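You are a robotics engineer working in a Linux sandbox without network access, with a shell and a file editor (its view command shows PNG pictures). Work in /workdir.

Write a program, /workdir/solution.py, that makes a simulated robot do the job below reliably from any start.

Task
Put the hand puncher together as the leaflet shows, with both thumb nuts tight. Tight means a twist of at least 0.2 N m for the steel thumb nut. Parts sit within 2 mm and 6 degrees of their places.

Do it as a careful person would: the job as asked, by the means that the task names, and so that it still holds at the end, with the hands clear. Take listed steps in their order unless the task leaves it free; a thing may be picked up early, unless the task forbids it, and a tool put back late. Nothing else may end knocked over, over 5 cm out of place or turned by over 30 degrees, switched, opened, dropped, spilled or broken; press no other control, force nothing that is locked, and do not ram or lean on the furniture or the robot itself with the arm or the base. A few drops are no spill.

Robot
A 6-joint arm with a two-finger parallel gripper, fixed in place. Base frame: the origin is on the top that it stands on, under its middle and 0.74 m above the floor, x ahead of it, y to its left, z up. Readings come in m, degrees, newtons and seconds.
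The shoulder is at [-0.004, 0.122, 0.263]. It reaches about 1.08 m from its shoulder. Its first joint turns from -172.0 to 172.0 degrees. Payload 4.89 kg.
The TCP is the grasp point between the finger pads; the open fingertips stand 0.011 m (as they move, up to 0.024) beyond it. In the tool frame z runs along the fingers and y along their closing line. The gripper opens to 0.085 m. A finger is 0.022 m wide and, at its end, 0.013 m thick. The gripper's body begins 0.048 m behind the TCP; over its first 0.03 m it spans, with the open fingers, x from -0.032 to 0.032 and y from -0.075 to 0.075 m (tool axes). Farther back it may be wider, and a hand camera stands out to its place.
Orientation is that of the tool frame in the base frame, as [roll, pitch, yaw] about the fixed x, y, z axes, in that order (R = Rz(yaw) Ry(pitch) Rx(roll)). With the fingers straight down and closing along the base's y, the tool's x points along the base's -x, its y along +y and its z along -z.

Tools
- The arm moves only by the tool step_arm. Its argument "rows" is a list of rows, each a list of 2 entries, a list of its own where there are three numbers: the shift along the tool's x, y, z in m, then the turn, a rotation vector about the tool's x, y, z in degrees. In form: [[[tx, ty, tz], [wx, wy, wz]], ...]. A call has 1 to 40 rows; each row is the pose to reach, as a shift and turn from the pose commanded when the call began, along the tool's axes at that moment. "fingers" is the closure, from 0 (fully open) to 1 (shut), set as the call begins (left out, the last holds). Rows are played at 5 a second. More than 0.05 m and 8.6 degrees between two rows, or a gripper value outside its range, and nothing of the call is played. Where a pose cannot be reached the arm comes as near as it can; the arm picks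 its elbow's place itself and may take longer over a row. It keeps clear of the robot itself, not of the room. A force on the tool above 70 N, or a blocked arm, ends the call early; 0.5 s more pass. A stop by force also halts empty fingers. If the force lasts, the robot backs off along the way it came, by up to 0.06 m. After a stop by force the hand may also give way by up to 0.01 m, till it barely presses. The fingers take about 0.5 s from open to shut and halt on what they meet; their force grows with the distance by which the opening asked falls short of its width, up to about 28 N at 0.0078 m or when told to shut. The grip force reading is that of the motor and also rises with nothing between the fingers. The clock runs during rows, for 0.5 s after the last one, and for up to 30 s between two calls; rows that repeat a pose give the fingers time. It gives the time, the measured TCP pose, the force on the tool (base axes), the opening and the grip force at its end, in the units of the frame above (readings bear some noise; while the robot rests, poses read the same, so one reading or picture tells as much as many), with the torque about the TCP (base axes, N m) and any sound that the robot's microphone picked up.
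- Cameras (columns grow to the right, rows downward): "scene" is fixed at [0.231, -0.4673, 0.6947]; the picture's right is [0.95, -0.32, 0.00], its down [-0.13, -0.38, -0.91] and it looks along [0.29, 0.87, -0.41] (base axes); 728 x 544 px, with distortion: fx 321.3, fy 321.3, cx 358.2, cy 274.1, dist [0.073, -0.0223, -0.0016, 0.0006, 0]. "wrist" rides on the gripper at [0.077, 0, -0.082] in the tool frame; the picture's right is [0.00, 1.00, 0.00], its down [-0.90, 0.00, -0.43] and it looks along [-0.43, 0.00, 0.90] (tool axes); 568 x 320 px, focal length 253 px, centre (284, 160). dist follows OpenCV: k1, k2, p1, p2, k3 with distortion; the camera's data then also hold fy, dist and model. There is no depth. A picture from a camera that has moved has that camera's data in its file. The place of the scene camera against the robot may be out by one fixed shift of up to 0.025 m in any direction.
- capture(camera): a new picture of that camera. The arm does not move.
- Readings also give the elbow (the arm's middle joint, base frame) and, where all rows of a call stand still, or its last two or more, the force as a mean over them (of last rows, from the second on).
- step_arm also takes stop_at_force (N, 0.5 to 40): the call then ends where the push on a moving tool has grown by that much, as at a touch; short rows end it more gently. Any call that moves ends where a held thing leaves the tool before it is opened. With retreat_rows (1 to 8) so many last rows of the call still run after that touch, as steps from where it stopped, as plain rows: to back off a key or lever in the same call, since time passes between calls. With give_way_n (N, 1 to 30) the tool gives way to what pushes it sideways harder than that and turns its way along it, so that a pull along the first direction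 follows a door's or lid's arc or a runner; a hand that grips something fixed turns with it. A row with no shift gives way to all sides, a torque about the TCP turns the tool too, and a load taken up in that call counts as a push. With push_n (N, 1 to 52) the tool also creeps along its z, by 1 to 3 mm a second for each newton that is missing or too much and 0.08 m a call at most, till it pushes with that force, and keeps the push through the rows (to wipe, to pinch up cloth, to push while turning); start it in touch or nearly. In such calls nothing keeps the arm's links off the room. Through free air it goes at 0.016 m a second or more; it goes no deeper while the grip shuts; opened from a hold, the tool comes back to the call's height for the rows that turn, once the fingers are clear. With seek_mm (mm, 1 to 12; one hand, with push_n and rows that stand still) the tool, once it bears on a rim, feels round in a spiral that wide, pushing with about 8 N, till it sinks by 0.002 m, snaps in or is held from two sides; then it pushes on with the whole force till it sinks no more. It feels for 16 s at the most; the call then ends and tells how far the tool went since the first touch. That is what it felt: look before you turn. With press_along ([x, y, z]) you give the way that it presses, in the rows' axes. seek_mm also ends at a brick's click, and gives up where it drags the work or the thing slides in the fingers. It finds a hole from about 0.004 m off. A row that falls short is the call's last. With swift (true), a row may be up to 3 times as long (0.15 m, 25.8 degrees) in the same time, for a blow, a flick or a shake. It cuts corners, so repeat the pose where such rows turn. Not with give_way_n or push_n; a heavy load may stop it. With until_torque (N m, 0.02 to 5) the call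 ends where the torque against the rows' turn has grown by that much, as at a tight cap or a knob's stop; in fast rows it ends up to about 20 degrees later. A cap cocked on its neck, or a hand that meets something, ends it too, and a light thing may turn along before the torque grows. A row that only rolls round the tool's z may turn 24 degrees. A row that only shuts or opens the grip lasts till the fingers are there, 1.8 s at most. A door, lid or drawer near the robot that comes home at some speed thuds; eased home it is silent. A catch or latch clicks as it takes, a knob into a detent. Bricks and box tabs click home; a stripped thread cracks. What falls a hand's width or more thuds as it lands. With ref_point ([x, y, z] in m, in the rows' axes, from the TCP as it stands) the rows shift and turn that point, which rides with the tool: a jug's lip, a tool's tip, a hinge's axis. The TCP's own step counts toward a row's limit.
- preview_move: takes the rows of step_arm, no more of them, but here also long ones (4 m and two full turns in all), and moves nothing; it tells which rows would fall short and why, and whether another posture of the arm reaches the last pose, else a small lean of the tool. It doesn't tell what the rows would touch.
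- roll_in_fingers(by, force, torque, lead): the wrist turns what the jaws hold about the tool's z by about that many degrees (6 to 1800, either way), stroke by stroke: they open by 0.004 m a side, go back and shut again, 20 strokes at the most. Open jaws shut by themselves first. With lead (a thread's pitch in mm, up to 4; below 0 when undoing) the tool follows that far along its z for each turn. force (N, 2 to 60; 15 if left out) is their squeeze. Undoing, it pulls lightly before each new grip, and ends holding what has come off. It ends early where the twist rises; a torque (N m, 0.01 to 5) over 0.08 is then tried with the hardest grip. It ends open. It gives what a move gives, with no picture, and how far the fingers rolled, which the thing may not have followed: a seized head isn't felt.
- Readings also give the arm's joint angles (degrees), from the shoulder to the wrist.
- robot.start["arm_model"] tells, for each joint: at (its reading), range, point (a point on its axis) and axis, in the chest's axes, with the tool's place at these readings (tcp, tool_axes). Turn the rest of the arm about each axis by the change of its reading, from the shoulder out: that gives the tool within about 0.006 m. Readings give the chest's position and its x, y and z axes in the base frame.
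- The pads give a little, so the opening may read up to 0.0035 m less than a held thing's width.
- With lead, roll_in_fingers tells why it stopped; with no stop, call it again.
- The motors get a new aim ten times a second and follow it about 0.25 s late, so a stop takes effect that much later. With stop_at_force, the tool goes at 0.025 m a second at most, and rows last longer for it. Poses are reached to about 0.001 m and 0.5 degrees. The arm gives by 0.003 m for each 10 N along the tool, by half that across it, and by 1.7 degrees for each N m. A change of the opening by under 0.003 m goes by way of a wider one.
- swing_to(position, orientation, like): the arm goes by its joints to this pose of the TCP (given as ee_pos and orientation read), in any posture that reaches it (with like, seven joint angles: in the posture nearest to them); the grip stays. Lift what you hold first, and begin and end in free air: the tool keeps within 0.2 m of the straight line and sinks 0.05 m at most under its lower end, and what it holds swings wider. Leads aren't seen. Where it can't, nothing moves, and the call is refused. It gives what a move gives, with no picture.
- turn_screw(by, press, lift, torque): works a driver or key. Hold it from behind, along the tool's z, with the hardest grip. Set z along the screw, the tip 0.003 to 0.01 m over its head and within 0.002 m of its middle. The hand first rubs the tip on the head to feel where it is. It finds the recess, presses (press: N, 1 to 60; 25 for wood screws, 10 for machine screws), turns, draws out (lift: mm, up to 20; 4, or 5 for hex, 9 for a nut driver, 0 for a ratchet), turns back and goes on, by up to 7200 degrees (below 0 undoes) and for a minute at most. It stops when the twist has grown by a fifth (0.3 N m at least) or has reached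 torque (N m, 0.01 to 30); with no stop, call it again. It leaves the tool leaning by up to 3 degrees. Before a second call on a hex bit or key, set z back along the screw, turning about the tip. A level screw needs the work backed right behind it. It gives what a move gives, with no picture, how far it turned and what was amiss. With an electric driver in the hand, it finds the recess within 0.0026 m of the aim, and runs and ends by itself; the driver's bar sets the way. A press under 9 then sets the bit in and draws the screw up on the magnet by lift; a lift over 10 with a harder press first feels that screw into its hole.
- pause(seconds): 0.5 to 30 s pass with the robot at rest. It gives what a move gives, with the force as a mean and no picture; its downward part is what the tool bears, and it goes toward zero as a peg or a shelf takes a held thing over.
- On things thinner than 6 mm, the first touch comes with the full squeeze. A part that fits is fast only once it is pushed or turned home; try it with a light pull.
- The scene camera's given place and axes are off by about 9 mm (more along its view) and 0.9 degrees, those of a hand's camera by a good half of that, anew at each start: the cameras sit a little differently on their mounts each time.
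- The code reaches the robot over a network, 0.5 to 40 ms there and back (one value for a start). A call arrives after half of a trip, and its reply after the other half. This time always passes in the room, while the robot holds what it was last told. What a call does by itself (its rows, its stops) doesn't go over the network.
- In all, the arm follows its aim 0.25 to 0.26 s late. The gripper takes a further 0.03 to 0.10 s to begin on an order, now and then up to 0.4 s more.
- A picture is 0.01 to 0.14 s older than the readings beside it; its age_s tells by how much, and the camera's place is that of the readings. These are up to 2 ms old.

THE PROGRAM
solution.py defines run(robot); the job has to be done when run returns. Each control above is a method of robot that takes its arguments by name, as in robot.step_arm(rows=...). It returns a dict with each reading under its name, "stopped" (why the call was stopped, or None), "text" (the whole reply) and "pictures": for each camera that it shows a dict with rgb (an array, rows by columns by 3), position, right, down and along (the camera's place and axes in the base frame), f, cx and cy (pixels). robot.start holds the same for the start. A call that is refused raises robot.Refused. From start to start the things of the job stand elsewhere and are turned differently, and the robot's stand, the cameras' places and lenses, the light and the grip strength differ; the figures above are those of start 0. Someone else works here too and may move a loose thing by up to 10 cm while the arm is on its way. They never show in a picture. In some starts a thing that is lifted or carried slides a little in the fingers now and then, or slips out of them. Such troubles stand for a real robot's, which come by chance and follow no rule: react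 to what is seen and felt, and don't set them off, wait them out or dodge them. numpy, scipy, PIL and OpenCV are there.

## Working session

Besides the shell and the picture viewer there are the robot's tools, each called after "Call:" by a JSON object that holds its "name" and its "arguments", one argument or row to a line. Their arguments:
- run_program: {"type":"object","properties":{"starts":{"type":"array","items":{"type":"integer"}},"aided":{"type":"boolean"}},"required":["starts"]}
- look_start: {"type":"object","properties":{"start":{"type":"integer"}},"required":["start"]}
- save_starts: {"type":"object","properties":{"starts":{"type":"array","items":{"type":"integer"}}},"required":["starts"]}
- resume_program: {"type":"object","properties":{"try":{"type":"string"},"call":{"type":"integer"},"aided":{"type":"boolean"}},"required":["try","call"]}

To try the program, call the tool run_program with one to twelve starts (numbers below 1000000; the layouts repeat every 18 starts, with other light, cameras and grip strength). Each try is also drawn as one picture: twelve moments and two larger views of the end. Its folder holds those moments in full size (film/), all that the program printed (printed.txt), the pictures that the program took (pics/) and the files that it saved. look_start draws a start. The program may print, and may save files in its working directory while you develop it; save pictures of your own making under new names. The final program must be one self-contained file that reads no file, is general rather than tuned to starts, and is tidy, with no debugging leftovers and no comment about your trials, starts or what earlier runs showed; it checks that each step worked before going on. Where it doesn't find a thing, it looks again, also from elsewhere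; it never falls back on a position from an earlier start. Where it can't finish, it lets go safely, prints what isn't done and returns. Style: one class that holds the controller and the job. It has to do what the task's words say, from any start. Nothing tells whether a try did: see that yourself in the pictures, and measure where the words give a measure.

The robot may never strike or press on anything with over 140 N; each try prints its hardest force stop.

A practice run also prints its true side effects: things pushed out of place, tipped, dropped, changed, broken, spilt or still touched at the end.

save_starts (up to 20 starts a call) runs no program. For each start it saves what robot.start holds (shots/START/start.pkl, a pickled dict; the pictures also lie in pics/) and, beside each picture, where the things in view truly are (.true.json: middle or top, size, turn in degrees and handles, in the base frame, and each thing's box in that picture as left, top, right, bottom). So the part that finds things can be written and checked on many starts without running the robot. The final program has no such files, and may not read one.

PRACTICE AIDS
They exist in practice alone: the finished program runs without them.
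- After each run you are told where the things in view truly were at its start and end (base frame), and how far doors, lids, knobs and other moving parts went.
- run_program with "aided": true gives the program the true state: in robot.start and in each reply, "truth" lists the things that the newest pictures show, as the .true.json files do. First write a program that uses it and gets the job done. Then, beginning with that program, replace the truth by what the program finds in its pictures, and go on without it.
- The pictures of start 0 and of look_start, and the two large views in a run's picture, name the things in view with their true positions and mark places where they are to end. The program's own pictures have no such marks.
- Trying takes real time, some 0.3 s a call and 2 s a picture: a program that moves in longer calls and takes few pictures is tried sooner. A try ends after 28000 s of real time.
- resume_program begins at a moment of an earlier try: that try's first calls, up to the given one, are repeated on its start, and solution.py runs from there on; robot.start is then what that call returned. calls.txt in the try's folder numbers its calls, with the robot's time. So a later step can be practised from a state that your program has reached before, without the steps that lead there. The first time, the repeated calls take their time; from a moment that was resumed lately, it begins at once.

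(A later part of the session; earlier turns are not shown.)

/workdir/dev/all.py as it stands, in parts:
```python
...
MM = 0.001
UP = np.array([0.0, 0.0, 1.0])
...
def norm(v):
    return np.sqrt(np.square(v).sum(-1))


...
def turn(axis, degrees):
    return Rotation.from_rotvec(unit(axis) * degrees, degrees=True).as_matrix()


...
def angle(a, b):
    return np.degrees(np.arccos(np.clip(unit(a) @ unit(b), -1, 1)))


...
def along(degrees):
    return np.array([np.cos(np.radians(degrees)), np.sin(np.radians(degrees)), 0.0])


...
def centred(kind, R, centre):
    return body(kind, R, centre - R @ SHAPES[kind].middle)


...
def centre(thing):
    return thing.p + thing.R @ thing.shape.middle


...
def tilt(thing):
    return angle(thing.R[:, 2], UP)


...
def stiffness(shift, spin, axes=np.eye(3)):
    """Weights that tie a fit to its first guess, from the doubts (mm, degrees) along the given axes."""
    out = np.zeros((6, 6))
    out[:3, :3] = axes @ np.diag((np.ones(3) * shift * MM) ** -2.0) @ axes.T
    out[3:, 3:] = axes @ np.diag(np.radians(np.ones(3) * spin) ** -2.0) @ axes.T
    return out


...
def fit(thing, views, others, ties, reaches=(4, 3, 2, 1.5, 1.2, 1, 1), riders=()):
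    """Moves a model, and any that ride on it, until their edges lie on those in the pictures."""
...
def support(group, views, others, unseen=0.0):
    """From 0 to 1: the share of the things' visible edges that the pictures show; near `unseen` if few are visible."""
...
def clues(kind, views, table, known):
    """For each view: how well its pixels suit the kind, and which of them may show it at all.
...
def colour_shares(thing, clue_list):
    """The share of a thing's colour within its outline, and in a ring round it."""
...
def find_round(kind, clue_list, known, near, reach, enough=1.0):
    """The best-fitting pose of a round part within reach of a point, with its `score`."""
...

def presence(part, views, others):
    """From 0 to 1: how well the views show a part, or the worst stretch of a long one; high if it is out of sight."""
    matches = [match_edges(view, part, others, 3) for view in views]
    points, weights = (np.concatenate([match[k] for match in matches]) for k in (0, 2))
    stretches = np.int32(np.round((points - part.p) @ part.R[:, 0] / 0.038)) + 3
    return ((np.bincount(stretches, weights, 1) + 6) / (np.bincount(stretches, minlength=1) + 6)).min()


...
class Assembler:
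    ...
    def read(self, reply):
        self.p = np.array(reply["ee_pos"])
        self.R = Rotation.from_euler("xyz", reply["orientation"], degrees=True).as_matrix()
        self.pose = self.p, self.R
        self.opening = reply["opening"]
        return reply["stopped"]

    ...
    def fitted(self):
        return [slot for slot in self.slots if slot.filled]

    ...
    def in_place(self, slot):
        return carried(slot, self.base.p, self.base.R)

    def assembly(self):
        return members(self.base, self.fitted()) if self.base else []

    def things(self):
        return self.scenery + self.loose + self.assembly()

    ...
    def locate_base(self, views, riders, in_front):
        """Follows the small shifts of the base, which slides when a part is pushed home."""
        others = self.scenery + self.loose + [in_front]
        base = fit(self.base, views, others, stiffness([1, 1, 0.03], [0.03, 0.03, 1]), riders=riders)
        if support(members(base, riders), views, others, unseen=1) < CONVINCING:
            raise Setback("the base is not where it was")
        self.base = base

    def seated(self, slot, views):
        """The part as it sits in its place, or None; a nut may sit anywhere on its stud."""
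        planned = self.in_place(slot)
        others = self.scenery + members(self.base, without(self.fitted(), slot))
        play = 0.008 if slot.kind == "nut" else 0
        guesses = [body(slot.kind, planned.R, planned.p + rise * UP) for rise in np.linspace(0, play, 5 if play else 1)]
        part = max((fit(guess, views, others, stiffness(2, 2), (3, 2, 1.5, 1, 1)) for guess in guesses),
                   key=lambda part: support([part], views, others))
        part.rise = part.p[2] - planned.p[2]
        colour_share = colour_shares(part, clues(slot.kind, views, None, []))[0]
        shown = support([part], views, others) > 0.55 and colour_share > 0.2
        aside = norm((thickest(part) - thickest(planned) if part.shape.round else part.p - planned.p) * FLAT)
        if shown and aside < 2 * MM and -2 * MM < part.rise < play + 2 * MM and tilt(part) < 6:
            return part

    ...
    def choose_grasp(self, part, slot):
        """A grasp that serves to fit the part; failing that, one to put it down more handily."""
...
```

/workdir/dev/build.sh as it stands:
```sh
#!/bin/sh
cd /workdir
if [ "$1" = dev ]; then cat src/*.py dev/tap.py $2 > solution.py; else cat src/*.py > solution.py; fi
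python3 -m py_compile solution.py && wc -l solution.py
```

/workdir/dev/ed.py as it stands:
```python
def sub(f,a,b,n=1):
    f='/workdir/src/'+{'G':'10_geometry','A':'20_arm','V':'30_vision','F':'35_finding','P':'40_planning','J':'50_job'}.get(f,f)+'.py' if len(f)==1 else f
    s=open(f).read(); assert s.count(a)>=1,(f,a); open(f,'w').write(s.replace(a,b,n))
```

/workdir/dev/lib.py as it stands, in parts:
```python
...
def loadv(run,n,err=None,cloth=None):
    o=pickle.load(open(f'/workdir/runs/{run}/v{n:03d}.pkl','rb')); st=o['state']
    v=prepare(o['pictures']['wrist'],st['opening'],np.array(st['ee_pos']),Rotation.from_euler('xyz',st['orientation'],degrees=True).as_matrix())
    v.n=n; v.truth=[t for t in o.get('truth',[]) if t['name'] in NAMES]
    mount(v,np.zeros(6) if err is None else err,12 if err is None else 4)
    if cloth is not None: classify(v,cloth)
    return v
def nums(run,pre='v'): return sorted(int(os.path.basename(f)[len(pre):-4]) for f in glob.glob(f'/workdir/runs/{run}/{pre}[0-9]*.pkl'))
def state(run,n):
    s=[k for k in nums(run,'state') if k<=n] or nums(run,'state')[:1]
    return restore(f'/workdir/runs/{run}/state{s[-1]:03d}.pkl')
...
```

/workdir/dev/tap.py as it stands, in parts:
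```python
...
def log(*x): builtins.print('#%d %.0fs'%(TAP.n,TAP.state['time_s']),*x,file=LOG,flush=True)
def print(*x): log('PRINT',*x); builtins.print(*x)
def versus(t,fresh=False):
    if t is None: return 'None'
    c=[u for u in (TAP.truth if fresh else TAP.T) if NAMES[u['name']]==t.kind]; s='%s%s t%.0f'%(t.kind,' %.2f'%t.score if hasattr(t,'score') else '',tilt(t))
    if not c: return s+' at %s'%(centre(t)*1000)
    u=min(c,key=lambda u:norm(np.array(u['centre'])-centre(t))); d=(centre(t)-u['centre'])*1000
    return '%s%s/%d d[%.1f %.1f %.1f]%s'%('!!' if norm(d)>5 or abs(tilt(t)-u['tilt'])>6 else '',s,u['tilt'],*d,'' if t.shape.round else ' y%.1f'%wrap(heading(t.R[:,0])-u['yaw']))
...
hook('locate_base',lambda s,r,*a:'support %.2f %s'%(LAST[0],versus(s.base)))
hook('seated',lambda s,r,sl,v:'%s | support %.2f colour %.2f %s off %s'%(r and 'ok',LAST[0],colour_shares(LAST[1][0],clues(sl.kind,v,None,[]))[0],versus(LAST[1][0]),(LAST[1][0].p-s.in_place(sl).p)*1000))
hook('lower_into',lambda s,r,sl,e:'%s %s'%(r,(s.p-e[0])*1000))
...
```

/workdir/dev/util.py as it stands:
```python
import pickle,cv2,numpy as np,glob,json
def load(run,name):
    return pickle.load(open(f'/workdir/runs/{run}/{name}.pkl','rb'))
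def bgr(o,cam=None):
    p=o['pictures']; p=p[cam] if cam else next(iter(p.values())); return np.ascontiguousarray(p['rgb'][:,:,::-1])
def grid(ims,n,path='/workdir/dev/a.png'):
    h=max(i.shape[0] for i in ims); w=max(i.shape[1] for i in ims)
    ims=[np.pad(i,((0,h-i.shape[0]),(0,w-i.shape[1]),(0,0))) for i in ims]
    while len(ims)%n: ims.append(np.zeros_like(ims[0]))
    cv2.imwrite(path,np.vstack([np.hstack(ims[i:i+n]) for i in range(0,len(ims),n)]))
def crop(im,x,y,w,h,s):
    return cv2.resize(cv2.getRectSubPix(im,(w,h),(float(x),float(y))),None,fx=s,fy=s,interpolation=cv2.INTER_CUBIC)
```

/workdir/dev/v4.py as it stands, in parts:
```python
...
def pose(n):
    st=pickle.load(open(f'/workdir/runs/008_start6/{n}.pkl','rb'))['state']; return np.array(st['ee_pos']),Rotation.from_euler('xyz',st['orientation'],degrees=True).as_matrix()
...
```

```bash
cd /workdir; cat src/40_planning.py
```

```text
# ---------------------------------------------------------------- ways through the air

SKIM = 0.01
CARRYING_STEP = 0.013


def sunk(pose, start, opening, things, held, gap):
    """How far a pose may sink before hand or part come within a gap of something; None if they are within it already.

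    Near the start of a way, where the part lay among its neighbours, a smaller gap will do.
    """
    gap *= min(0.3 + norm((pose[0] - start[0]) * FLAT) / 0.03, 1)
    depth, trial = None, 0
    while (spare := clearance(shifted(pose, -trial * UP), opening, things, held) - gap) > 0:
        depth, trial = trial, trial + max(spare - MM, 2 * MM)
    return depth


def detour(poses, opening, things, held, table):
    """A clear way bent sideways, so that the held part goes round tall things and keeps off the table's edge."""
    def hazard(pose):
        depth, part = sunk(pose, poses[0], opening, things, held, 1.4 * SKIM), carried(held, *pose)
        if depth is None:
            return np.inf
        to_edge = -(table.hull @ [*centre(part)[:2], 1]).max()
        return (0.1 + ((skin(part)[:, 2].min() - depth) / 0.05) ** 2) * (1 + (max(0.1 - to_edge, 0) / 0.04) ** 2)

    lanes = np.arange(-10, 11)
    shifts = lanes[:, None] * CARRYING_STEP * np.cross(UP, along(heading(poses[-1][0] - poses[0][0])))
    hazards = np.array([[hazard(shifted(pose, shift)) for shift in shifts] for pose in poses]) + 0.003 * abs(lanes)
    straight = len(lanes) // 2
    hazards[:, straight] = np.minimum(hazards[:, straight], 100)
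    ahead = np.full(hazards.shape, np.inf)
    ahead[-1, straight] = 0
    for _ in range(hazards.size):
        ahead = np.minimum(ahead, hazards + ndimage.minimum_filter(ahead, 3))
    cells, every = [(0, straight)], grid(range(len(poses)), range(len(lanes)))
    while ahead[cells[-1]] > 0:
        cells.append(min(map(tuple, every[abs(every - cells[-1]).max(1) == 1]), key=lambda cell: ahead[cell]))
    points = np.array([poses[row][0] + shifts[lane] for row, lane in cells])
    points[1:-1] = (points[:-2] + points[1:-1] + points[2:]) / 3
    return [(point, poses[row][1]) for point, (row, _) in zip(points, cells)]


def lowered(poses, first, last, opening, things, held):
    """A clear way let down gently till the held part skims over the things; its ends keep the given heights."""
    heights = np.array([pose[0][2] - (sunk(pose, poses[0], opening, things, held, SKIM) or 0) for pose in poses])
    heights[[0, -1]] = np.maximum(heights[[0, -1]], [first, last])
    rows = np.arange(len(poses))
    heights = (heights - 0.01 * np.maximum(abs(rows - rows[:, None]) - 1, 0)).max(1)
    return [(np.r_[p[:2], height], R) for (p, R), height in zip(poses, heights)]


def route(start, end, opening, things, held, table):
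    """The poses of the lowest clear way up, across and down; None if there is none.

    A part is carried slowly, and one that could roll away also very low, so that it comes to no harm if it slips.
    """
    floor, margin, step = (0.014, 0.016, CARRYING_STEP) if held else (TALLEST_PART, 0.012, 0.04)
    for height in (0, *np.arange(0.04, 0.145, 0.01), 0.16, 0.19, 0.23, 0.28, 0.34, 0.42):
        a, b = lifted(start, height), lifted(end, height)
        if any(clearance(pose, opening, things, held, floor) < margin for pose in [a] + between(a, b, 0.015)[::-1]):
            continue
        if all(clearance(pose, opening, things) > 0 for pose in between(end, b, 0.01)[2:]):
            across = [a] + between(a, b, step)
            if held and held.shape.round:
                across = detour(across, opening, things, held, table)
                across = lowered(across, start[0][2] + 0.006, end[0][2], opening, things, held)
            return between(start, across[0], 0.02) + across[1:] + between(across[-1], end, 0.02) + [end]
    return None


# ---------------------------------------------------------------- grasps and viewpoints

def empty_slots():
    """The parts' places in the base's frame, in the leaflet's order, with how far each part goes down into its own."""
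    slots = []
    for kind, xs, y, z, depth in (("die", (-34, 34), -15, 11.4, 6.5),
                                  ("strip", (0,), 12.5, 18, 36),
                                  ("bar", (0,), 3.6, 31, 23),
                                  ("nut", (-78, 78), 22, 45, 9),
                                  ("spring", (-34, 34), -15, 42, 3),
                                  ("pin", (-34, 34), -15, 31.8, 30.2)):
        for x in xs:
            slot = body(kind, np.eye(3), np.array([x, y, z]) * MM)
            slot.depth, slot.filled, slot.tight = depth * MM, False, False
            slots.append(slot)
    return slots


def covers(upper, lower):
    """Whether a fitted part hides another one from view."""
    return ((lower.kind, upper.kind) in (("die", "bar"), ("strip", "bar"), ("bar", "nut"), ("spring", "pin"))
            and (lower.kind != "spring" or upper.p[0] == lower.p[0]))


def grip(width, y, z0, z1, lowest, steepest, offsets=(0,)):
    """Where the pads take a part (mm): on a line from z0 to z1, shifted along x by one of the offsets.

    To fit the part, their tips stay above `lowest` and the tool within `steepest` degrees of its axis.
    """
    line = np.linspace([0, y, z0], [0, y, z1], 12)
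    return Record(width=width * MM, line=line * MM, lowest=lowest * MM, steepest=steepest,
                  offsets=np.array(offsets) * MM)


GRIPS = {"die": grip(22, 0, 1, 16, 8, 16), "spring": grip(19, 0, 1, 19, 6, 16), "nut": grip(26.8, 0, 4, 14, 2.5, 1),
         "pin": grip(27.5, 0, 32, 44, 28, 56), "bar": grip(58.2, 0, 1, 13, 2.5, 16, (0, -8, 8, -25, 25)),
         "strip": grip(22, 9.55, 1, 12, 2.5, 16, (0, -12, 12, -30, 30, -50, 50))}
EAR_GRIP = grip(41.2, 0, 1, 12, 2.5, 16, (-84, 84))  # on the broad ends of the strip
APPROACH = 0.045
RELEASE_GAP = 0.008
FIRST_TURN = 104  # by which a nut is started on its thread before the jaws let go of it
UPRIGHT, EITHER_END, LYING = (0,), (0, 180), (90, -90)
STANCES = {"die": (EITHER_END, LYING), "nut": (UPRIGHT, LYING, EITHER_END), "spring": (EITHER_END, LYING),
           "pin": (LYING, UPRIGHT), "strip": (EITHER_END,), "bar": (UPRIGHT,)}


def flipped(part):
    return centred(part.kind, part.R @ turn([0, 1, 0], 180), centre(part))


def width_askew(spec, skew):
    """The gap between the pads when they hold a long part that many degrees askew."""
    return spec.width / np.cos(np.radians(skew)) + 2 * PAD_HALF_WIDTH * np.tan(np.radians(skew))


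def closings(part, spec, freely):
    """The lines along which the fingers may close on a part, as (direction, width, price).

    Freely, a round part may also be taken by its ends, and a long one askew.
    """
    width, axis = spec.width, part.R[:, 2]
    if part.shape.round:
        level = unit(np.cross(UP, axis)) if tilt(part) % 179 > 1 else part.R[:, 0]
        lines = [(turn(axis, a) @ level, width, 0) for a in range(0, 180, 15)]
        lines += [(axis, part.shape.size[2], 3)] * freely
    else:
        lines = [(part.R[:, 1], width, 0)]
        for skew in (0, -12, 12, -24, 24) * freely:
            across = turn(UP, skew) @ unit(part.R[:, 1] * FLAT)
            lines.append((across, width_askew(spec, abs(skew)), 1 + 0.15 * abs(skew)))
    return [(side * y, width, price) for y, width, price in lines for side in (1, -1) if abs(y[2]) < 0.4]


def grasp_options(part, spec, steepest):
    """Ways to take a part with the tool at most `steepest` degrees off its axis, each with a cost."""
    variants = [part, flipped(part)] if part.kind in REVERSIBLE and tilt(part) > 70 else [part]
    for variant, (y, width, price) in product(variants, closings(part, spec, steepest > 90)):
        axis = variant.R[:, 2]
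        by_its_ends = abs(y @ axis) > 0.7
        toward = UP if by_its_ends else axis
        swings = Rotation.from_rotvec(np.outer(range(0, 360, 3), y), degrees=True)
        for z in swings.apply(unit(y * (y @ toward) - toward)):
            slant = angle(z, -axis)
            if z[2] > -0.48 or slant > steepest:
                continue
            cost = price + 0.025 * slant + 0.008 * angle(z, -UP) + 3 * abs(y[2])
            line = spec.line @ variant.R.T + variant.p
            if by_its_ends:
                line = centre(part) + np.linspace(-6, 6, 12)[:, None] * MM * z
            for offset in spec.offsets if steepest > 90 else spec.offsets[:3]:
                yield Record(part=variant, spec=spec, R=np.column_stack([np.cross(y, z), y, z]), width=width,
                             line=line + offset * variant.R[:, 0], cost=cost + 30 * abs(offset))


def pad_place(grasp, lowest, floor):
    """The fingertips' place that covers most of the grip line and stays high enough, and the share covered."""
    part, R = grasp.part, grasp.R
    shifts = grid(np.arange(-8, 9), [0], np.arange(-4, 14, 0.5)) * MM
    tips = grasp.line.mean(0) + shifts @ R.T
    high = (((tips - part.p) @ part.R[:, 2] - PAD_HALF_WIDTH * abs(R[:, 0] @ part.R[:, 2]) >= lowest - 1e-6)
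            & (tips[:, 2] - PAD_HALF_WIDTH * abs(R[2, 0]) >= floor))
    local = (grasp.line - tips[:, None]) @ R
    inside = np.minimum(PAD_HALF_WIDTH - 1.5 * MM - abs(local[..., 0]), -local[..., 2])
    cover = high * np.clip(inside / (4 * MM) + 0.5, 0, 1).mean(1)
    best = np.argmax(cover - abs(shifts) @ [12, 0, 3])
    return tips[best], cover[best]


def gripped(part, spec, pose, width):
    """A part in the tool frame, once the pads have centred it and squared it up as far as their gap tells."""
    held, y = relative(part, *pose), np.array([0.0, 1.0, 0.0])
    middle = spec.line.mean(0)
    if not part.shape.round:
        side, skews = y * np.sign(held.R[1, 1]), np.arange(5, 40)
        left = np.interp(width, width_askew(spec, skews), skews, left=0) / max(angle(held.R[:, 1], side), 5)
        square = tip_over(held.R[:, 1], side + min(left, 1) * (held.R[:, 1] - side))
    elif abs(held.R[1, 2]) > 0.7:
        square, middle = tip_over(held.R[:, 2], y * np.sign(held.R[1, 2])), part.shape.middle
    else:
        square = tip_over(held.R[:, 2], held.R[:, 2] * (1 - y))
    R = square @ held.R
    held = body(part.kind, R, (held.p + held.R @ middle) * (1 - y) - R @ middle)
    held.width = width
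    return held


def holding(held, goal):
    """The tool pose that puts the held part on the goal."""
    R = goal.R @ held.R.T
    return goal.p - R @ held.p, R


def tightness(pose, opening, things):
    """A cost for coming close to things beside the hand."""
    return 200 * max(0, 0.007 - clearance(shifted(pose, 0.006 * UP), opening, things))


def effort(start, end):
    """A cost for rolling the wrist far and for folding the arm up."""
    arm = posture(*end)
    return 0.002 * abs(arm.roll - posture(*start).roll) + 15 * max(0, 0.26 - arm.span)


def cheapest(options, surcharge):
    """The option with the least cost plus surcharge; a surcharge of None rules an option out."""
    best, least = None, np.inf
    for option in sorted(options, key=lambda o: o.cost):
        if option.cost >= least:
            break
        extra = surcharge(option)
        if extra is not None and option.cost + extra < least:
            best, least = option, option.cost + extra
    if best:
        best.cost = least
    return best


def plan_insertion(held, start, goal, things):
    """The tool's pose with the held part on its goal; round parts may turn on the spot."""
    opening = held.width + RELEASE_GAP
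    poses = [holding(held, body(goal.kind, turn(UP, yaw) @ goal.R, goal.p))
             for yaw in (range(0, 360, 20) if held.shape.round else [0])]
    if held.kind == "nut":
        poses = [pose for pose in poses if posture(*pose).roll + FIRST_TURN < ROLL_LIMIT - 5]

    def surcharge(option):
        if min(clearance(shifted(option.pose, rise * UP), opening, things) for rise in (0, 0.05)) > 0.3 * MM:
            return tightness(option.pose, opening, things)
    return cheapest([Record(pose=pose, cost=effort(start, pose)) for pose in poses if comfortable(pose)], surcharge)


def free_spots(table, near, things):
    """Places on bare cloth, the best first: roomy ones, well within reach and close to a point."""
    cells = table.cells[(norm(table.cells) > 0.38) & (norm(table.cells) < 0.9)]
    room = np.min([table.to_rim(cells)[0]] + [distance(cells + 0.012 * UP, thing) for thing in things], axis=0)
    costs = norm(cells - near) + 5 * np.maximum(0.09 - room, 0) + 10 * (room < 0.035)
    spots = []
    while len(spots) < 20 and costs.min() < 10:
        spots.append(cells[costs.argmin()])
        costs[norm(cells - spots[-1]) < 0.045] = np.inf
    return spots


def plan_set_down(held, start, slopes, spots, table, things):
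    """A tool pose that puts the held part on one of the spots, its axis at about one of the slopes,
    where it can be taken up again."""
    pitch = np.degrees(np.arctan2(held.R[0, 2], held.R[2, 2]))
    by_its_ends = abs(held.R[1, 2]) > 0.7
    points, room = hand_points(round((held.width + RELEASE_GAP) / MM))
    options = []
    for slope, slack in product(slopes, (0, -8, 8, -16, 16) if held.shape.round else (0,)):
        lean = slack if by_its_ends else wrap(180 + pitch - slope - slack)
        R = tool_axes(0, lean)
        part = carried(held, np.zeros(3), R)
        foot = centre(part) * FLAT + skin(part)[:, 2].min() * UP
        part_lands_first = (points @ R[2] - room).min() > foot[2] + 0.3 * MM
        if abs(lean) < 60 and part_lands_first and (slopes == LYING or not by_its_ends):
            options += [Record(R=R, foot=foot, way=way, spot=spot, cost=0.06 * rank + 0.04 * abs(slack))
                        for rank, spot in enumerate(spots) for way in range(0, 360, 30)]

    def surcharge(option):
        spin = turn(UP, option.way)
        option.pose = option.spot - spin @ option.foot, spin @ option.R
        part = carried(held, *option.pose)
        poses = [(shifted(option.pose, 0.015 * UP), held)]
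        if slopes == LYING:
            poses.append(((centre(part) + 0.02 * UP, tool_axes(heading(part.R[:, 2]), -50)), None))
        rolls = [0]
        if not held.shape.round:
            middle = part.p + part.R @ GRIPS[part.kind].line.mean(0) + 0.025 * UP
            grips = [(middle, tool_axes(heading(part.R[:, 0]) + way)) for way in (0, 180)]
            rolls = [abs(posture(*pose).roll) for pose in grips]
            poses.append((grips[np.argmin(rolls)], None))
        if (all(comfortable(pose) for pose, _ in poses) and table.to_rim(skin(part) * FLAT)[0].min() > 0.01
                and all(clearance(pose, held.width + 0.014, things, load) > 0.008 for pose, load in poses)):
            return 0.4 * sum(effort(start, pose) for pose, _ in poses) + (max(rolls) > 150)
    return cheapest(options, surcharge)


def handy(spot, things):
    """Whether the outstretched arm can get its fingers round a small part on a spot of the table."""
    for slew, lean in product((0, -12, 12, -24, 24), (42, 37, 32, 25)):
        R = tool_axes(heading(spot) + slew, lean)
        pose = spot + 0.016 * UP - 0.014 * R[:, 2], R
        if comfortable(pose) and clearance(pose, 0.036, things) > MM:
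            return True
    return False


def rake_strokes(part, things):
    """The shifts along the table that bring a far part, past all things, to a spot where it can be grasped."""
    strokes = []
    for slew in range(-60, 61, 10):
        way = -along(heading(part.p) + slew)
        for length in np.arange(0.02, 0.15, 0.01):
            if min(distance(centre(part) + length * way, thing) for thing in things) < 0.018:
                break
            if handy(centre(part) * FLAT + length * way, things):
                strokes.append(Record(way=way, length=length, cost=0.01 * abs(slew) + 5 * length))
    return strokes


def plan_rake(held, start, part, strokes, things):
    """A tool pose that sets an ear of the held strip behind a far part, and one of the strokes to draw it in with."""
    options = []
    for stroke, end, height in product(strokes, (1, -1), (2, 6, 11)):
        R = turn(UP, heading(-end * stroke.way))
        pose = holding(held, body("strip", R, centre(part) * FLAT - R @ (np.array([53 * end, -16, -height]) * MM)))
        outward = max(norm(centre(part) + stroke.length * stroke.way) - FAR - 0.04, 0)
        options.append(Record(pose=pose, shift=(stroke.length + 0.009) * stroke.way,
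                              cost=stroke.cost + 0.05 * height + 20 * outward))

    def surcharge(option):
        poses = [shifted(option.pose, share * option.shift) for share in np.linspace(0, 1, 4)]
        if all(clearance(pose, held.width, things, held) > MM for pose in poses):
            return effort(start, option.pose) + 400 * max(posture(*option.pose).span - LONGEST_SPAN + 0.01, 0)
    return cheapest(options, surcharge)


def plan_grasp(part, start, steepest, lowest, plan_release, things, failed=()):
    """The best grasp within reach that is unlike the failed ones and for which `plan_release` finds a way to let go."""
    floor = skin(part)[:, 2].min() + 1.5 * MM
    upright = body(part.kind, np.eye(3), np.zeros(3))
    best_cover = pad_place(Record(part=upright, R=tool_axes(0), line=GRIPS[part.kind].line), lowest, 1.5 * MM)[1]

    def surcharge(grasp):
        least = floor
        for rise in np.array([2, 3, 4, 5, 0]) * MM:
            tips, cover = pad_place(grasp, lowest, least)
            least = tips[2] - PAD_HALF_WIDTH * abs(grasp.R[2, 0]) + rise
            pose = grasp.pose = tips - finger_depth(grasp.width) * grasp.R[:, 2], grasp.R
            steps = [shifted(pose, -back * grasp.R[:, 2]) for back in np.linspace(0, APPROACH, 4)]
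            if cover < 0.33 or not comfortable(pose) or posture(*steps[-1]).room < 0.015:
                return None
            lifts = all(clearance(shifted(pose, up * UP), grasp.width, things) > 0.5 * MM for up in (0, 0.012, 0.025))
            for gap, price in ((0.014, 0), (0.008, 0.4)) if lifts else ():
                grasp.opening = min(grasp.width + gap, FULL_OPENING)
                if all(clearance(step, grasp.opening, things + [grasp.part]) > 0.5 * MM for step in steps):
                    release = plan_release(gripped(grasp.part, grasp.spec, pose, grasp.width), pose)
                    repeats = sum(norm(p - pose[0]) < 0.012 and norm(turn_vector(R.T @ grasp.R)) < 20
                                  for p, R in failed)
                    return release and (price + 3 * max(0, best_cover - cover) + effort(start, pose) + 1.5 * repeats
                                        + tightness(pose, grasp.opening, things) + 0.5 * release.cost)
    specs = [GRIPS[part.kind]] + [EAR_GRIP] * (part.kind == "strip" and steepest > 90)
    return cheapest([option for spec in specs for option in grasp_options(part, spec, steepest)], surcharge)


def plan_view(target, reach, start, things, earlier=(), facing=None):
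    """A tool pose from which the camera sees the target, from another side than in the earlier views."""
    rays = [unit([-0.3, side, 1]) for side in (0, -0.45, 0.45)] + [unit([-0.8, 0, 1])]
    facings = [facing] if facing is not None else heading(-start[1][:, 0] * FLAT) + np.arange(0, 360, 30)
    options = []
    for way, lean, ray, longer in product(facings, (0, -15, 15, -30, 30, -45), rays, (1, 1.25, 1.6)):
        R = tool_axes(way, lean)
        eye = target - R @ ray * reach * longer
        pose = eye - R @ CAMERA_PLACE, R
        alike = sum(max(0, 42 - angle(eye - target, view.p - target)) for view in earlier)
        cost = (0.004 * norm(turn_vector(start[1].T @ R)) + 0.004 * abs(lean) + norm(pose[0] - start[0])
                + 0.4 * abs(ray[1]) + 2 * (longer - 1) + 0.04 * alike + 0.03 * max(0, angle(eye - target, UP) - 30))
        options.append(Record(pose=pose, eye=eye, cost=cost))
    ring = circle(*target, 0.012, 8)[0]
    blockers = [thing for thing in things if distance(target, thing) > 0.004]

    def surcharge(option):
        above = (lifted(option.pose, option.pose[0][2] + rise) for rise in (0, 0.025, 0.05, 0.1))
        gaps = (clearance(pose, FULL_OPENING, things, floor=TALLEST_PART) for pose in above)
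        if comfortable(option.pose) and all(gap > 0.014 for gap in gaps):
            return effort(start, option.pose) + 3 * hidden(ring, option.eye, blockers).mean()
    return cheapest(options, surcharge)
```

```bash
cd /workdir/dev; cat > /tmp/a.py <<'E'
from lib import *
import re
rows=[]
for f in sorted(glob.glob('/workdir/runs/04[0-7]_start*/log.txt')):
    run=f.split('/')[-2]; prev=''
    for l in open(f):
        m=re.match(r'#(\d+) \d+s seated (\w+) .* (!!)?(die|spring) t(\d+)/(\d+)',l)
        if 'lower_into True' in l: prev='ins'
        if m and prev=='ins':
            n=int(m[1]); kind=m[4]
            a=state(run,n)
            ns=[k for k in nums(run) if k<=n][-2:]
            views=[loadv(run,k,a.mount_error,a.cloth) for k in ns]
            sl=[s for s in a.slots if s.kind==kind and not s.filled]
            if not sl: continue
            slot=sl[0]
            a.loose=[t for t in a.loose if t.kind!=kind]
            try: a.locate_base(views,a.fitted(),a.in_place(slot))
            except Setback: continue
            planned=a.in_place(slot); others=a.scenery+a.assembly()
            lev=fit(planned,views,others,stiffness(2,2),(3,2,1.5,1,1)); s0=support([lev],views,others)
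            fr=fit(planned,views,others,stiffness(2,15),(3,2,1.5,1,1)); s1=support([fr],views,others)
            tl=[fit(centred(kind,turn(along(w),20),centre(planned)+.003*UP),views,others,stiffness(2,4),(3,2,1.5,1,1)) for w in range(0,360,60)]
            ss=[support([t],views,others) for t in tl]; b=tl[np.argmax(ss)]
            print(run,n,kind,m[2],'true tilt',m[6],'level %.2f t%.0f | free %.2f t%.0f | tilted %.2f t%.0f  gain %.2f'%(s0,tilt(lev),s1,tilt(fr),max(ss),tilt(b),max(ss)-s0),flush=True)
        if 'seated' in l: prev=''
E
PYTHONPATH=.:$PYTHONPATH python3 /tmp/a.py > /tmp/seat.txt; wc -l /tmp/seat.txt; grep " die " /tmp/seat.txt | sort -k18 -n -r | awk '{print $NF, $0}' | sort -n -r | head -15;  grep " spring " /tmp/seat.txt | awk '{print $NF, $0}' | sort -n -r | head -8
```

```text
76 /tmp/seat.txt
0.15 047_start179 62 die ok true tilt 23 level 0.69 t0 | free 0.66 t6 | tilted 0.84 t20  gain 0.15
0.05 044_start169 73 die ok true tilt 0 level 0.83 t0 | free 0.83 t5 | tilted 0.87 t15  gain 0.05
0.02 047_start194 78 die ok true tilt 0 level 0.84 t1 | free 0.85 t2 | tilted 0.86 t16  gain 0.02
0.02 047_start179 90 die ok true tilt 0 level 0.81 t1 | free 0.82 t6 | tilted 0.83 t16  gain 0.02
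0.02 044_start175 54 die ok true tilt 0 level 0.84 t0 | free 0.83 t1 | tilted 0.85 t19  gain 0.02
0.02 044_start169 114 die ok true tilt 0 level 0.81 t0 | free 0.81 t1 | tilted 0.83 t19  gain 0.02
0.02 044_start167 79 die ok true tilt 0 level 0.85 t1 | free 0.85 t2 | tilted 0.87 t16  gain 0.02
0.01 047_start177 85 die ok true tilt 0 level 0.86 t1 | free 0.88 t5 | tilted 0.88 t14  gain 0.01
0.01 047_start168 109 die ok true tilt 0 level 0.86 t0 | free 0.87 t1 | tilted 0.87 t16  gain 0.01
0.01 047_start167 84 die ok true tilt 0 level 0.84 t1 | free 0.83 t7 | tilted 0.84 t16  gain 0.01
0.01 046_start151 105 die ok true tilt 0 level 0.86 t0 | free 0.85 t1 | tilted 0.87 t17  gain 0.01
0.01 046_start1091 98 die ok true tilt 0 level 0.86 t1 | free 0.87 t3 | tilted 0.87 t16  gain 0.01
0.01 046_start1091 73 die ok true tilt 0 level 0.85 t0 | free 0.85 t1 | tilted 0.86 t16  gain 0.01
0.01 044_start172 56 die ok true tilt 0 level 0.86 t0 | free 0.86 t1 | tilted 0.87 t14  gain 0.01
0.01 044_start1054 80 die ok true tilt 0 level 0.87 t0 | free 0.88 t1 | tilted 0.88 t15  gain 0.01
0.01 044_start169 290 spring ok true tilt 0 level 0.88 t2 | free 0.88 t7 | tilted 0.89 t13  gain 0.01
0.00 047_start189 426 spring ok true tilt 0 level 0.87 t1 | free 0.87 t1 | tilted 0.87 t13  gain 0.00
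-0.01 047_start194 355 spring ok true tilt 0 level 0.87 t2 | free 0.88 t5 | tilted 0.87 t10  gain -0.01
-0.01 047_start181 343 spring ok true tilt 0 level 0.87 t0 | free 0.87 t2 | tilted 0.86 t11  gain -0.01
-0.01 047_start179 293 spring ok true tilt 0 level 0.86 t2 | free 0.87 t6 | tilted 0.85 t14  gain -0.01
-0.01 044_start175 273 spring ok true tilt 7 level 0.88 t4 | free 0.86 t10 | tilted 0.86 t14  gain -0.01
-0.01 044_start168 441 spring ok true tilt 0 level 0.88 t1 | free 0.89 t7 | tilted 0.87 t14  gain -0.01
-0.01 044_start167 350 spring ok true tilt 0 level 0.87 t2 | free 0.87 t7 | tilted 0.86 t14  gain -0.01
```

```bash
cd /workdir/dev; sed -i 's#runs/04\[0-7\]_start#runs/0[23][0-9]_start#; s#(die|spring)#(die)#' /tmp/a.py; sed -i 's/^            a=state(run,n)/            try: a=state(run,n)\n            except Exception: continue/' /tmp/a.py; PYTHONPATH=.:$PYTHONPATH timeout 500 python3 /tmp/a.py > /tmp/seat2.txt; wc -l /tmp/seat2.txt; awk '{print $NF, $0}' /tmp/seat2.txt | sort -n -r | head -12
```

```text
190 /tmp/seat2.txt
0.05 039_start164 58 die ok true tilt 0 level 0.81 t0 | free 0.82 t2 | tilted 0.86 t19  gain 0.05
0.03 034_start143 83 die ok true tilt 0 level 0.82 t0 | free 0.83 t1 | tilted 0.85 t15  gain 0.03
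0.03 029_start122 71 die ok true tilt 0 level 0.84 t0 | free 0.85 t0 | tilted 0.88 t17  gain 0.03
0.03 024_start84 266 die ok true tilt 0 level 0.84 t0 | free 0.83 t1 | tilted 0.87 t16  gain 0.03
0.03 020_start70 81 die ok true tilt 0 level 0.83 t0 | free 0.85 t2 | tilted 0.86 t18  gain 0.03
0.02 034_start151 117 die ok true tilt 0 level 0.84 t1 | free 0.86 t3 | tilted 0.85 t16  gain 0.02
0.02 034_start150 56 die ok true tilt 0 level 0.85 t0 | free 0.85 t2 | tilted 0.87 t17  gain 0.02
0.02 034_start142 112 die ok true tilt 0 level 0.85 t1 | free 0.85 t6 | tilted 0.87 t17  gain 0.02
0.02 031_start134 55 die ok true tilt 0 level 0.84 t1 | free 0.85 t2 | tilted 0.86 t17  gain 0.02
0.02 031_start130 77 die ok true tilt 0 level 0.85 t1 | free 0.85 t2 | tilted 0.87 t14  gain 0.02
0.02 031_start130 52 die ok true tilt 0 level 0.85 t0 | free 0.85 t1 | tilted 0.87 t15  gain 0.02
0.02 029_start121 99 die ok true tilt 0 level 0.85 t0 | free 0.85 t1 | tilted 0.86 t17  gain 0.02
```

```bash
cd /workdir/dev; cat > /tmp/e.py <<'E'
from ed import *
sub('F','''def presence(part, views, others):''','''def jammed(die, views, others):
    """Whether a die that seems to stand in its pocket shows clearly better as stuck in it at a slant."""
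    guesses = [centred("die", turn(along(way), 20), centre(die) + 0.003 * UP) for way in range(0, 360, 60)]
    fits = [fit(guess, views, others, stiffness(2, 4), (3, 2, 1.5, 1, 1)) for guess in guesses]
    return max(support([slanted], views, others) for slanted in fits) > support([die], views, others) + 0.09


def presence(part, views, others):''')
sub('J','''        if shown and aside < 2 * MM and -2 * MM < part.rise < play + 2 * MM and tilt(part) < 6:
''','''        level = tilt(part) < 6 and not (slot.kind == "die" and jammed(part, views, others))
        if shown and level and aside < 2 * MM and -2 * MM < part.rise < play + 2 * MM:
''')
E
PYTHONPATH=.:$PYTHONPATH python3 /tmp/e.py; cd ..; python3 - <<'E'
import re
s=open('dev/tap.py').read()
s=s.replace("colour_shares(LAST[1][0],clues(sl.kind,v,None,[]))[0],versus(LAST[1][0]),(LAST[1][0].p-s.in_place(sl).p)*1000","colour_shares(LAST[1][0],clues(sl.kind,v,None,[]))[0],versus(LAST[1][0]),(LAST[1][0].p-s.in_place(sl).p)*1000")
open('dev/tap.py','w').write(s)
E
dev/build.sh dev
```

```text
1971 solution.py
```

Call:
{"name": "resume_program", "arguments": {
  "try": "047_start179",
  "call": 58,
  "aided": true
}}

```text
start 179: the program ran to its end; ended at 1295 s after 432 calls; force stops 0; side effects: none; picture: runs/048_start179/film.png
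truly, at the start (base frame, m): hand punch base middle [0.501, 0.112, 0.027], turned 130.0 degrees; stop strip middle [1.074, 0.167, 0.013], turned 42.0 degrees; guide bar middle [0.93, 0.039, 0.016], turned 180.0 degrees; punch die middle [0.9, -0.033, 0.009], turned 97.0 degrees; rubber spring middle [0.799, 0.168, 0.019], turned -75.0 degrees; punch pin middle [0.958, -0.054, 0.024], turned 45.0 degrees; punch die middle [0.616, -0.067, 0.009], turned -123.0 degrees; rubber spring middle [0.819, 0.228, 0.01], turned 2.0 degrees; punch pin middle [0.742, 0.14, 0.033], turned -25.0 degrees; steel thumb nut middle [0.668, 0.0, 0.008], turned 132.0 degrees; steel thumb nut middle [0.665, 0.198, 0.008], turned -26.0 degrees
truly, at the end (base frame, m): hand punch base middle [0.498, 0.112, 0.027], turned 130.0 degrees; stop strip middle [0.489, 0.103, 0.024], turned 130.0 degrees; guide bar middle [0.495, 0.11, 0.038], turned 130.0 degrees; rubber spring middle [0.531, 0.095, 0.052], turned -85.0 degrees; punch pin middle [0.487, 0.148, 0.056], turned 55.0 degrees; rubber spring middle [0.488, 0.148, 0.052], turned -7.0 degrees; punch pin middle [0.531, 0.095, 0.056], turned -36.0 degrees; steel thumb nut middle [0.431, 0.157, 0.052], turned 150.0 degrees; steel thumb nut middle [0.532, 0.038, 0.052], turned -5.0 degrees; plate cleaner cap middle [0.55, -0.37, 0.231], turned -165.0 degrees; plate cleaner flip lid middle [0.558, -0.399, 0.254], turned to 125.0 degrees (shut 0.0, open 140.0); plate cleaner bottle middle [0.55, -0.37, 0.119], turned -165.0 degrees
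truly, parts that move: plate cleaner flip lid turns from 0 (shut) to 140 (open) degrees: 125 at the start, 125 to 125 on the way, 125 at the end
Setback: the die is not between the fingers.
The hand puncher is assembled and both nuts are tight.
```

```bash
cd /workdir; cut -c1-260 runs/048_start179/log.txt | head -50
```

```text
#11 148s overview base t0/0 d[2.6 -0.4 -0.1] y0.7, board 0.75 t0/0 d[3.8 3.2 -0.5] y0.5, leaflet 0.91 t0 at [ 868.75 -255.24  132.5 ] cpu1
#19 166s calibrate_camera [-1.13 -4.08 -3.17] [-0.   -0.14  0.54] base t0/0 d[0.2 0.1 -0.1] y0.1 cpu0
#33 184s survey board 0.77 t0/0 d[-0.7 -0.5 -0.5] y-0.1, leaflet 0.90 t0/0 d[1.5 -1.5 -0.5] y0.6, strip 0.85 t3/4 d[-1.0 -1.2 1.8] y-0.3, bar 0.82 t0/0 d[-0.2 -0.8 0.0] y-0.1, spring 0.85 t0/0 d[-0.2 -0.5 0.0], die 0.75 t0/0 d[-0.4 -1.7 -0.5], spring 0.75 t0/0
#37 221s inspect !!die 0.60 t0/0 d[0.6 -3.4 6.5] r0.54 cpu1
#39 224s strays 3 views  cpu0
#39 224s choose_grasp direct True lean 0 slant 0 open 36 cost 0.02 cpu0
#45 234s PRINT Setback: the die is not between the fingers.
#54 247s overview base t0/0 d[-0.3 0.1 -0.1] y0.5, board 0.75 t0/0 d[-1.3 -0.2 -0.5] y0.1, leaflet 0.88 t0/0 d[-0.2 -1.8 -0.5] y0.5 cpu1
#58 254s locate_base support 0.91 base t0/0 d[0.1 -0.2 -0.1] y0.0 cpu0
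#58 254s seated None | support 0.37 colour 0.00 !!die t0/0 d[-44.6 51.5 0.1] off [-0.38 -0.04  0.23] cpu0
#62 260s locate_base support 0.94 base t0/0 d[0.3 -0.0 -0.1] y0.2 cpu0
#62 260s seated ok | support 0.84 colour 0.76 die t0/0 d[-0.5 -0.5 -1.8] off [-0.25 -0.28 -1.66] cpu0
#90 293s survey board 0.79 t0/0 d[-0.6 -0.3 -0.5] y-0.1, leaflet 0.90 t0/0 d[1.5 -1.5 -0.5] y0.5, strip 0.88 t3/4 d[-0.1 -1.1 0.8] y-0.4, bar 0.83 t0/0 d[-0.6 -0.5 -0.0] y-0.1, spring 0.84 t0/0 d[-0.5 -0.2 0.0], spring 0.77 t0/0 d[-0.1 -0.2 0.0], die 0.76 t0/0
#94 327s inspect die 0.73 t0/0 d[-0.1 -0.5 -0.5] r0.90 cpu1
#96 330s strays 3 views  cpu0
#96 330s choose_grasp direct True lean 0 slant 0 open 36 cost 0.07 cpu0
#102 341s strays 1 views  cpu0
#104 342s see_held [ 0.63  0.01 -1.08] [-0.   2.5  0. ] model: die t0/0 d[0.5 0.7 -0.5] open 21.7 cpu0
#104 342s pick support 0.69 open 21.7 cpu0
#104 342s     route 2 7 11 11 11 12 18 19 11 11 11 11 21 29 35
#108 356s see_held [-1.48 -0.02  1.31] [ 0.    1.42 -0.  ] model: die t0/0 d[0.4 0.1 0.2] open 21.7 cpu0
#108 356s locate_base support 0.95 base t0/0 d[0.4 0.0 -0.1] y-0.2 cpu0
#112 365s     step_arm seek stopped in row 2: it sank and bears again, or is held from two sides;   [-0.3 -0.1  2. ]
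#113 366s lower_into True [-0.12  0.03 -0.25] cpu0
#120 375s locate_base support 0.92 base t0/0 d[0.3 -0.0 -0.1] y0.0 cpu0
#120 375s seated ok | support 0.88 colour 0.73 die t1/0 d[-0.1 -0.5 -0.6] off [-0.04 -0.1  -0.5 ] cpu0
#126 384s inspect strip 0.90 t3/4 d[0.1 -0.9 -0.0] y-0.5 r1.09 cpu1
#128 387s strays 4 views  cpu0
#128 387s choose_grasp direct False lean 36 slant 39 open 36 cost 2.01 cpu2
#134 402s strays 1 views  cpu0
#136 403s see_held [-1.28 -0.16 -0.03] [-0.17 -0.8   0.07] model: strip t3/4 d[-0.1 -0.7 0.1] y-0.7 open 22.0 cpu0
#136 403s pick support 0.81 open 22.0 cpu0
#136 403s     route 5 42 56 56 57 57 58 58 58 59 59 60 61 61 62 41 30
#141 421s set_down at [720.36 -90.06   0.2 ] tilt 0 low -0.5 cpu0
#148 432s inspect strip 0.90 t0/0 d[-0.4 0.2 -0.5] y-0.2 r0.73 cpu1
#150 435s strays 4 views  cpu0
#150 435s choose_grasp direct True lean 0 slant 0 open 36 cost 0.32 cpu0
#156 448s strays 1 views  cpu0
#158 449s see_held [-0.31 -0.12  0.12] [-0.04  0.24 -0.28] model: strip t0/0 d[-0.4 -0.3 -0.3] y-0.4 open 21.8 cpu0
#158 449s pick support 0.80 open 21.8 cpu0
#158 449s     route 5 44 73 73 73 73 73 73 73 73 73 73 70
#161 458s see_held [0.01 0.05 1.5 ] [-0.01  0.59  0.04] model: strip t0/0 d[0.5 -0.0 -0.1] y0.2 open 21.8 cpu0
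#161 458s locate_base support 0.98 base t0/0 d[0.1 -0.3 -0.1] y0.2 cpu0
#165 472s lower_into True [ 0.64 -0.28  0.4 ] cpu0
#172 481s locate_base support 0.95 base t0/0 d[0.3 -0.2 -0.1] y0.1 cpu0
#172 481s seated ok | support 0.93 colour 0.81 strip t0/0 d[-0.2 -0.6 -0.4] y0.3 off [ 0.12 -0.39  0.11] cpu0
#178 492s inspect bar 0.79 t0/0 d[-0.3 -0.3 -0.0] y-0.2 r0.93 cpu1
#180 495s strays 4 views  cpu0
#180 495s choose_grasp direct True lean 0 slant 0 open 72 cost 0.31 cpu0
#186 508s strays 1 views  cpu0
```

```bash
cd /workdir/dev; cat > /tmp/a.py <<'E'
from lib import *
run='047_start179'
a=state(run,62)
views=[loadv(run,k,a.mount_error,a.cloth) for k in (60,62)]
slot=[s for s in a.slots if s.kind=='die'][0]
for slot in a.slots[:2]: print(centre(a.in_place(slot))*1000, a.seated(slot,views) is not None)
a.loose=[t for t in a.loose if norm(t.p-[.616,-.067,0])>.03]
others=a.things()
for vs in (views,[loadv(run,k,a.mount_error,a.cloth) for k in (88,90)]):
    f=find_round('die',clues('die',vs,a.table,others),others,np.array([.534,.096,.023]),.024)
    print(centre(f)*1000,tilt(f),f.score)
    a.loose.append(f); a.p=np.array([.55,.1,.15]); a.pose=a.p,a.R
    g,d=a.choose_grasp(f,a.slots[0]); print(g and (d,g.pose[0]*1000,angle(g.R[:,2],-UP),g.opening,g.cost))
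    a.loose.pop()
E
PYTHONPATH=.:$PYTHONPATH python3 /tmp/a.py
```

```text
[534.633  95.861  19.905] False
[490.619 147.696  19.893] False
[535.446  95.647  26.498] 0.00014785574999327244 0.6464853153163153
(True, array([535.446,  95.647,  49.994]), np.float64(0.00014785574999327244), 0.036, np.float64(0.01846776421199753))
[534.221  95.661  26.499] 0.0005407589569139864 0.6865235604886053
(True, array([534.221,  95.661,  49.995]), np.float64(0.0005407589569139864), 0.036, np.float64(0.01846403211848791))
```

```bash
cd /workdir; cat src/20_arm.py; cat dev/ed.py; ls dev
```

```text
# ---------------------------------------------------------------- arm and hand

SHOULDER = np.array([0.06, 0.0, 0.263])
UPPER_ARM, FOREARM, SIDE_STEP, WRIST_STEP, HAND_LENGTH = 0.425, 0.392, 0.134, 0.1, 0.242
LONGEST_SPAN = 0.813
FAR = 1.02  # parts that lie farther out are at the edge of the arm's reach
ROLL_LIMIT = 171
FULL_OPENING = 0.0855
TALLEST_PART = 0.05
PAD_HALF_WIDTH = 0.011
CAMERA_PLACE = np.array([0.077, 0.0, -0.082])
HAND_BOXES = MM * np.array([(-38, 38, -42, 42, -150, -60),
                            (64, 98, -17, 17, -110, -78),
                            (-58, -30, -20, 20, -122, -78)])


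def tool_axes(facing, lean=0.0):
    """Fingers down, the camera looking toward `facing`; a positive lean swings the fingers that way."""
    return turn(UP, facing) @ turn([0, 1, 0], 180 - lean)


def wrist_frame(p, z):
    """For a tool at p that points along z: the wrist's place, the elbow's axis and the direction of the last link."""
    wrist = p - HAND_LENGTH * z
    reach = (wrist - SHOULDER) * FLAT
    left = along(90 + heading(reach) - np.degrees(np.arcsin(min(SIDE_STEP / norm(reach), 1))))
    return wrist, left, unit(np.cross(z, left))


def posture(p, R):
    """Where the arm's joints lie for a tool pose, the angle of the last one, and whether the arm can do it.

    Its `span` runs from the shoulder to the wrist; its `room` is how far the wrist keeps off the robot's body.
    """
    wrist, left, link = wrist_frame(p, R[:, 2])
    knuckle = wrist - WRIST_STEP * link - SIDE_STEP * left
    span = norm(knuckle - SHOULDER)
    way = (knuckle - SHOULDER) / span
    part = min((UPPER_ARM ** 2 - FOREARM ** 2 + span ** 2) / (2 * span), UPPER_ARM)
    stand_radius = np.interp(knuckle[2], [0.16, 0.21], [0.29, 0.17])
    room = min(norm((knuckle - SHOULDER) * FLAT) - stand_radius, knuckle[0] - 0.005)
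    elbow = SHOULDER + part * way + np.sqrt(UPPER_ARM ** 2 - part ** 2) * np.cross(way, left)
    roll = np.degrees(np.arctan2(link @ R[:, 1], -link @ R[:, 0]))
    return Record(joints=[wrist, wrist - WRIST_STEP * link, knuckle, elbow], roll=roll, span=span, room=room,
                  possible=room > 0 and span < LONGEST_SPAN and abs(roll) < ROLL_LIMIT)


def comfortable(pose):
    """Whether a pose leaves the arm room for small corrections and a lift."""
    arm = posture(*pose)
    return arm.room > 0.015 and arm.span < LONGEST_SPAN - 0.005 and abs(arm.roll) < ROLL_LIMIT - 5


def rolled(p, z, roll):
    """The tool's axes at p, given its z and the angle of the last joint."""
    x = turn(z, roll) @ -wrist_frame(p, z)[2]
    return np.column_stack([x, np.cross(z, x), z])


def between(start, end, step=0.04):
    """Poses along a straight line, eased at both ends; the last joint never passes its stop."""
    (p0, R0), (p1, R1) = start, end
    if norm(p1 - p0) < 0.1 * MM and np.allclose(R0, R1, atol=1e-3):
        return []
    roll0, roll1 = posture(*start).roll, posture(*end).roll
    count = int(np.ceil(max(norm(p1 - p0) / step, norm(turn_vector(R0.T @ R1)) / 7, abs(roll1 - roll0) / 9, 1)))
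    while True:
        shares = np.cumsum([1, 2] + [3] * (count - 1) + [2, 1]) / (3 * count + 3)
        poses = [start]
        for t in shares:
            p = p0 + t * (p1 - p0)
            poses.append((p, rolled(p, unit(R0[:, 2] + t * (R1 - R0)[:, 2]), roll0 + t * (roll1 - roll0))))
        if all(norm(turn_vector(a[1].T @ b[1])) < 7.8 for a, b in zip(poses, poses[1:])):
            return poses[1:]
        count += 1 + count // 8


def finger_depth(opening):
    """How far the fingertips stand beyond the TCP."""
    return 0.0243 - 0.055 * (1 - np.sqrt(1 - ((opening / 2 - 0.005) / 0.05715) ** 2))


def finger_boxes(opening):
    """The pads, the links and the knuckles of both fingers as boxes in the tool frame."""
    y, z = opening / 2, finger_depth(opening)
    one = np.array([(-0.011, 0.011, y, y + 0.013, z - 0.040, z),
                    (-0.014, 0.014, y + 0.005, y + 0.031, z - 0.062, z - 0.036),
                    (-0.020, 0.020, y + 0.001, y + 0.020, z - 0.062, z - 0.040),
                    (-0.020, 0.020, 0.0, max(y + 0.033, 0.066), -0.105, z - 0.060)])
    return np.stack([one, one[:, [0, 1, 3, 2, 4, 5]] * [1, 1, -1, -1, 1, 1]], 1).reshape(-1, 6)


@lru_cache(maxsize=None)
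def hand_points(opening_mm):
    """Points all over the hand in the tool frame, and the room that each of them needs."""
    boxes = finger_boxes(opening_mm * MM)
    groups = [(boxes[:2], 5, 0), (boxes[2:6], 11, 2), (boxes[6:], 16, 4), (HAND_BOXES, 18, 5)]
    skins = [(box_skin(box, step * MM), room * MM) for group, step, room in groups for box in group]
    return np.vstack([s for s, _ in skins]), np.concatenate([np.full(len(s), room) for s, room in skins])


def clearance(pose, opening, things, held=None, floor=0.0):
    """The least gap from hand, arm and held part to the floor and the things; -1 if out of reach."""
    p, R = pose
    arm = posture(p, R)
    if not arm.possible:
        return -1.0
    points, room = hand_points(round(opening / MM))
    if held:
        points, room = np.vstack([points, skin(held)]), np.r_[room, np.zeros(len(held.shape.skin))]
    flange = np.linspace(p - 0.15 * R[:, 2], arm.joints[0], 3)
    wrist = np.vstack([np.linspace(a, b, 5) for a, b in zip(arm.joints[:2], arm.joints[1:])])
    forearm = np.linspace(*arm.joints[2:], 12)
    points = np.vstack([points @ R.T + p, flange, wrist, forearm])
    room = np.r_[room, np.repeat([0.05, 0.068, 0.055], [len(flange), len(wrist), len(forearm)])]
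    least = (points[:, 2] - room).min() - floor
    for thing in things:
        near = norm(points - centre(thing)) - room < norm(thing.shape.size) / 2 + least
        if near.any():
            least = min(least, (distance(points[near], thing) - room[near]).min())
    return least


def shifted(pose, shift):
    return pose[0] + shift, pose[1]


def lifted(pose, height):
    """The pose raised to a height, and drawn in as far as the arm's length demands."""
    p, R = shifted(pose, max(height - pose[0][2], 0) * UP)
    while p[2] > pose[0][2] and posture(p, R).span > LONGEST_SPAN - 0.002 and norm(p * FLAT) > 0.5:
        p = p - 0.003 * unit(p * FLAT)
    return p, R
def sub(f,a,b,n=1):
    f='/workdir/src/'+{'G':'10_geometry','A':'20_arm','V':'30_vision','F':'35_finding','P':'40_planning','J':'50_job'}.get(f,f)+'.py' if len(f)==1 else f
    s=open(f).read(); assert s.count(a)>=1,(f,a); open(f,'w').write(s.replace(a,b,n))
a.png
all.py
b.png
base.py
blob144.py
build.sh
c.png
c_028_start108.png
c_029_start120.png
c_029_start121.png
c_031_start135.png
cal.pkl
cal17.npy
drop.py
ed.py
exp1.py
found0.pkl
found1.pkl
found10.pkl
found11.pkl
found14.pkl
found16.pkl
found2.pkl
found3.pkl
found4.pkl
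found5.pkl
found7.pkl
found9.pkl
g.pkl
kin.py
lab.py
lab2.py
lab3.py
lab4.py
lab5.py
lab6.py
lab7.py
lab8.py
lab9.py
lay.py
leaf0.png
leaf1.png
lib.py
meas.py
nr.pkl
o1.txt
o2.txt
pics.py
sc0.png
sc1.png
sc2.png
sol_028.py
sol_035.py
src_028
src_034
st0.pkl
st1.pkl
st10.pkl
st11.pkl
st14.pkl
st16.pkl
st2.pkl
st3.pkl
st4.pkl
st5.pkl
st7.pkl
st9.pkl
sum.py
t1.py
t10.py
t11.py
t11a.py
t12.py
t13.py
t14.py
t14b.py
t15.py
t16.py
t17.py
t18.py
t19.py
t2.py
t20.py
t21.py
t22.py
t23.py
t24.py
t25.py
t26.py
t27.py
t28.py
t29.py
t3.py
t30.py
t31.py
t32.py
t33.py
t34.py
t35.py
t36.py
t37.py
t38.py
t39.py
t4.py
t40.py
t41.py
t42.py
t43.py
t44.py
t45.py
t46.py
t47.py
t48.py
t49.py
t5.py
t50.py
t51.py
t52.py
t53.py
t54.py
t55.py
t56.py
t57.py
t58.py
t59.py
t6.py
t60.py
t61.py
t62.py
t63.py
t64.py
t65.py
t66.py
t67.py
t68.py
t7.py
t70.py
t71.py
t8.py
t9.py
tap.py
trace.py
util.py
v1.py
v10.py
v11.py
v2.py
v3.py
v4.py
v5.py
v6.py
v7.py
v8.py
v9.py
```

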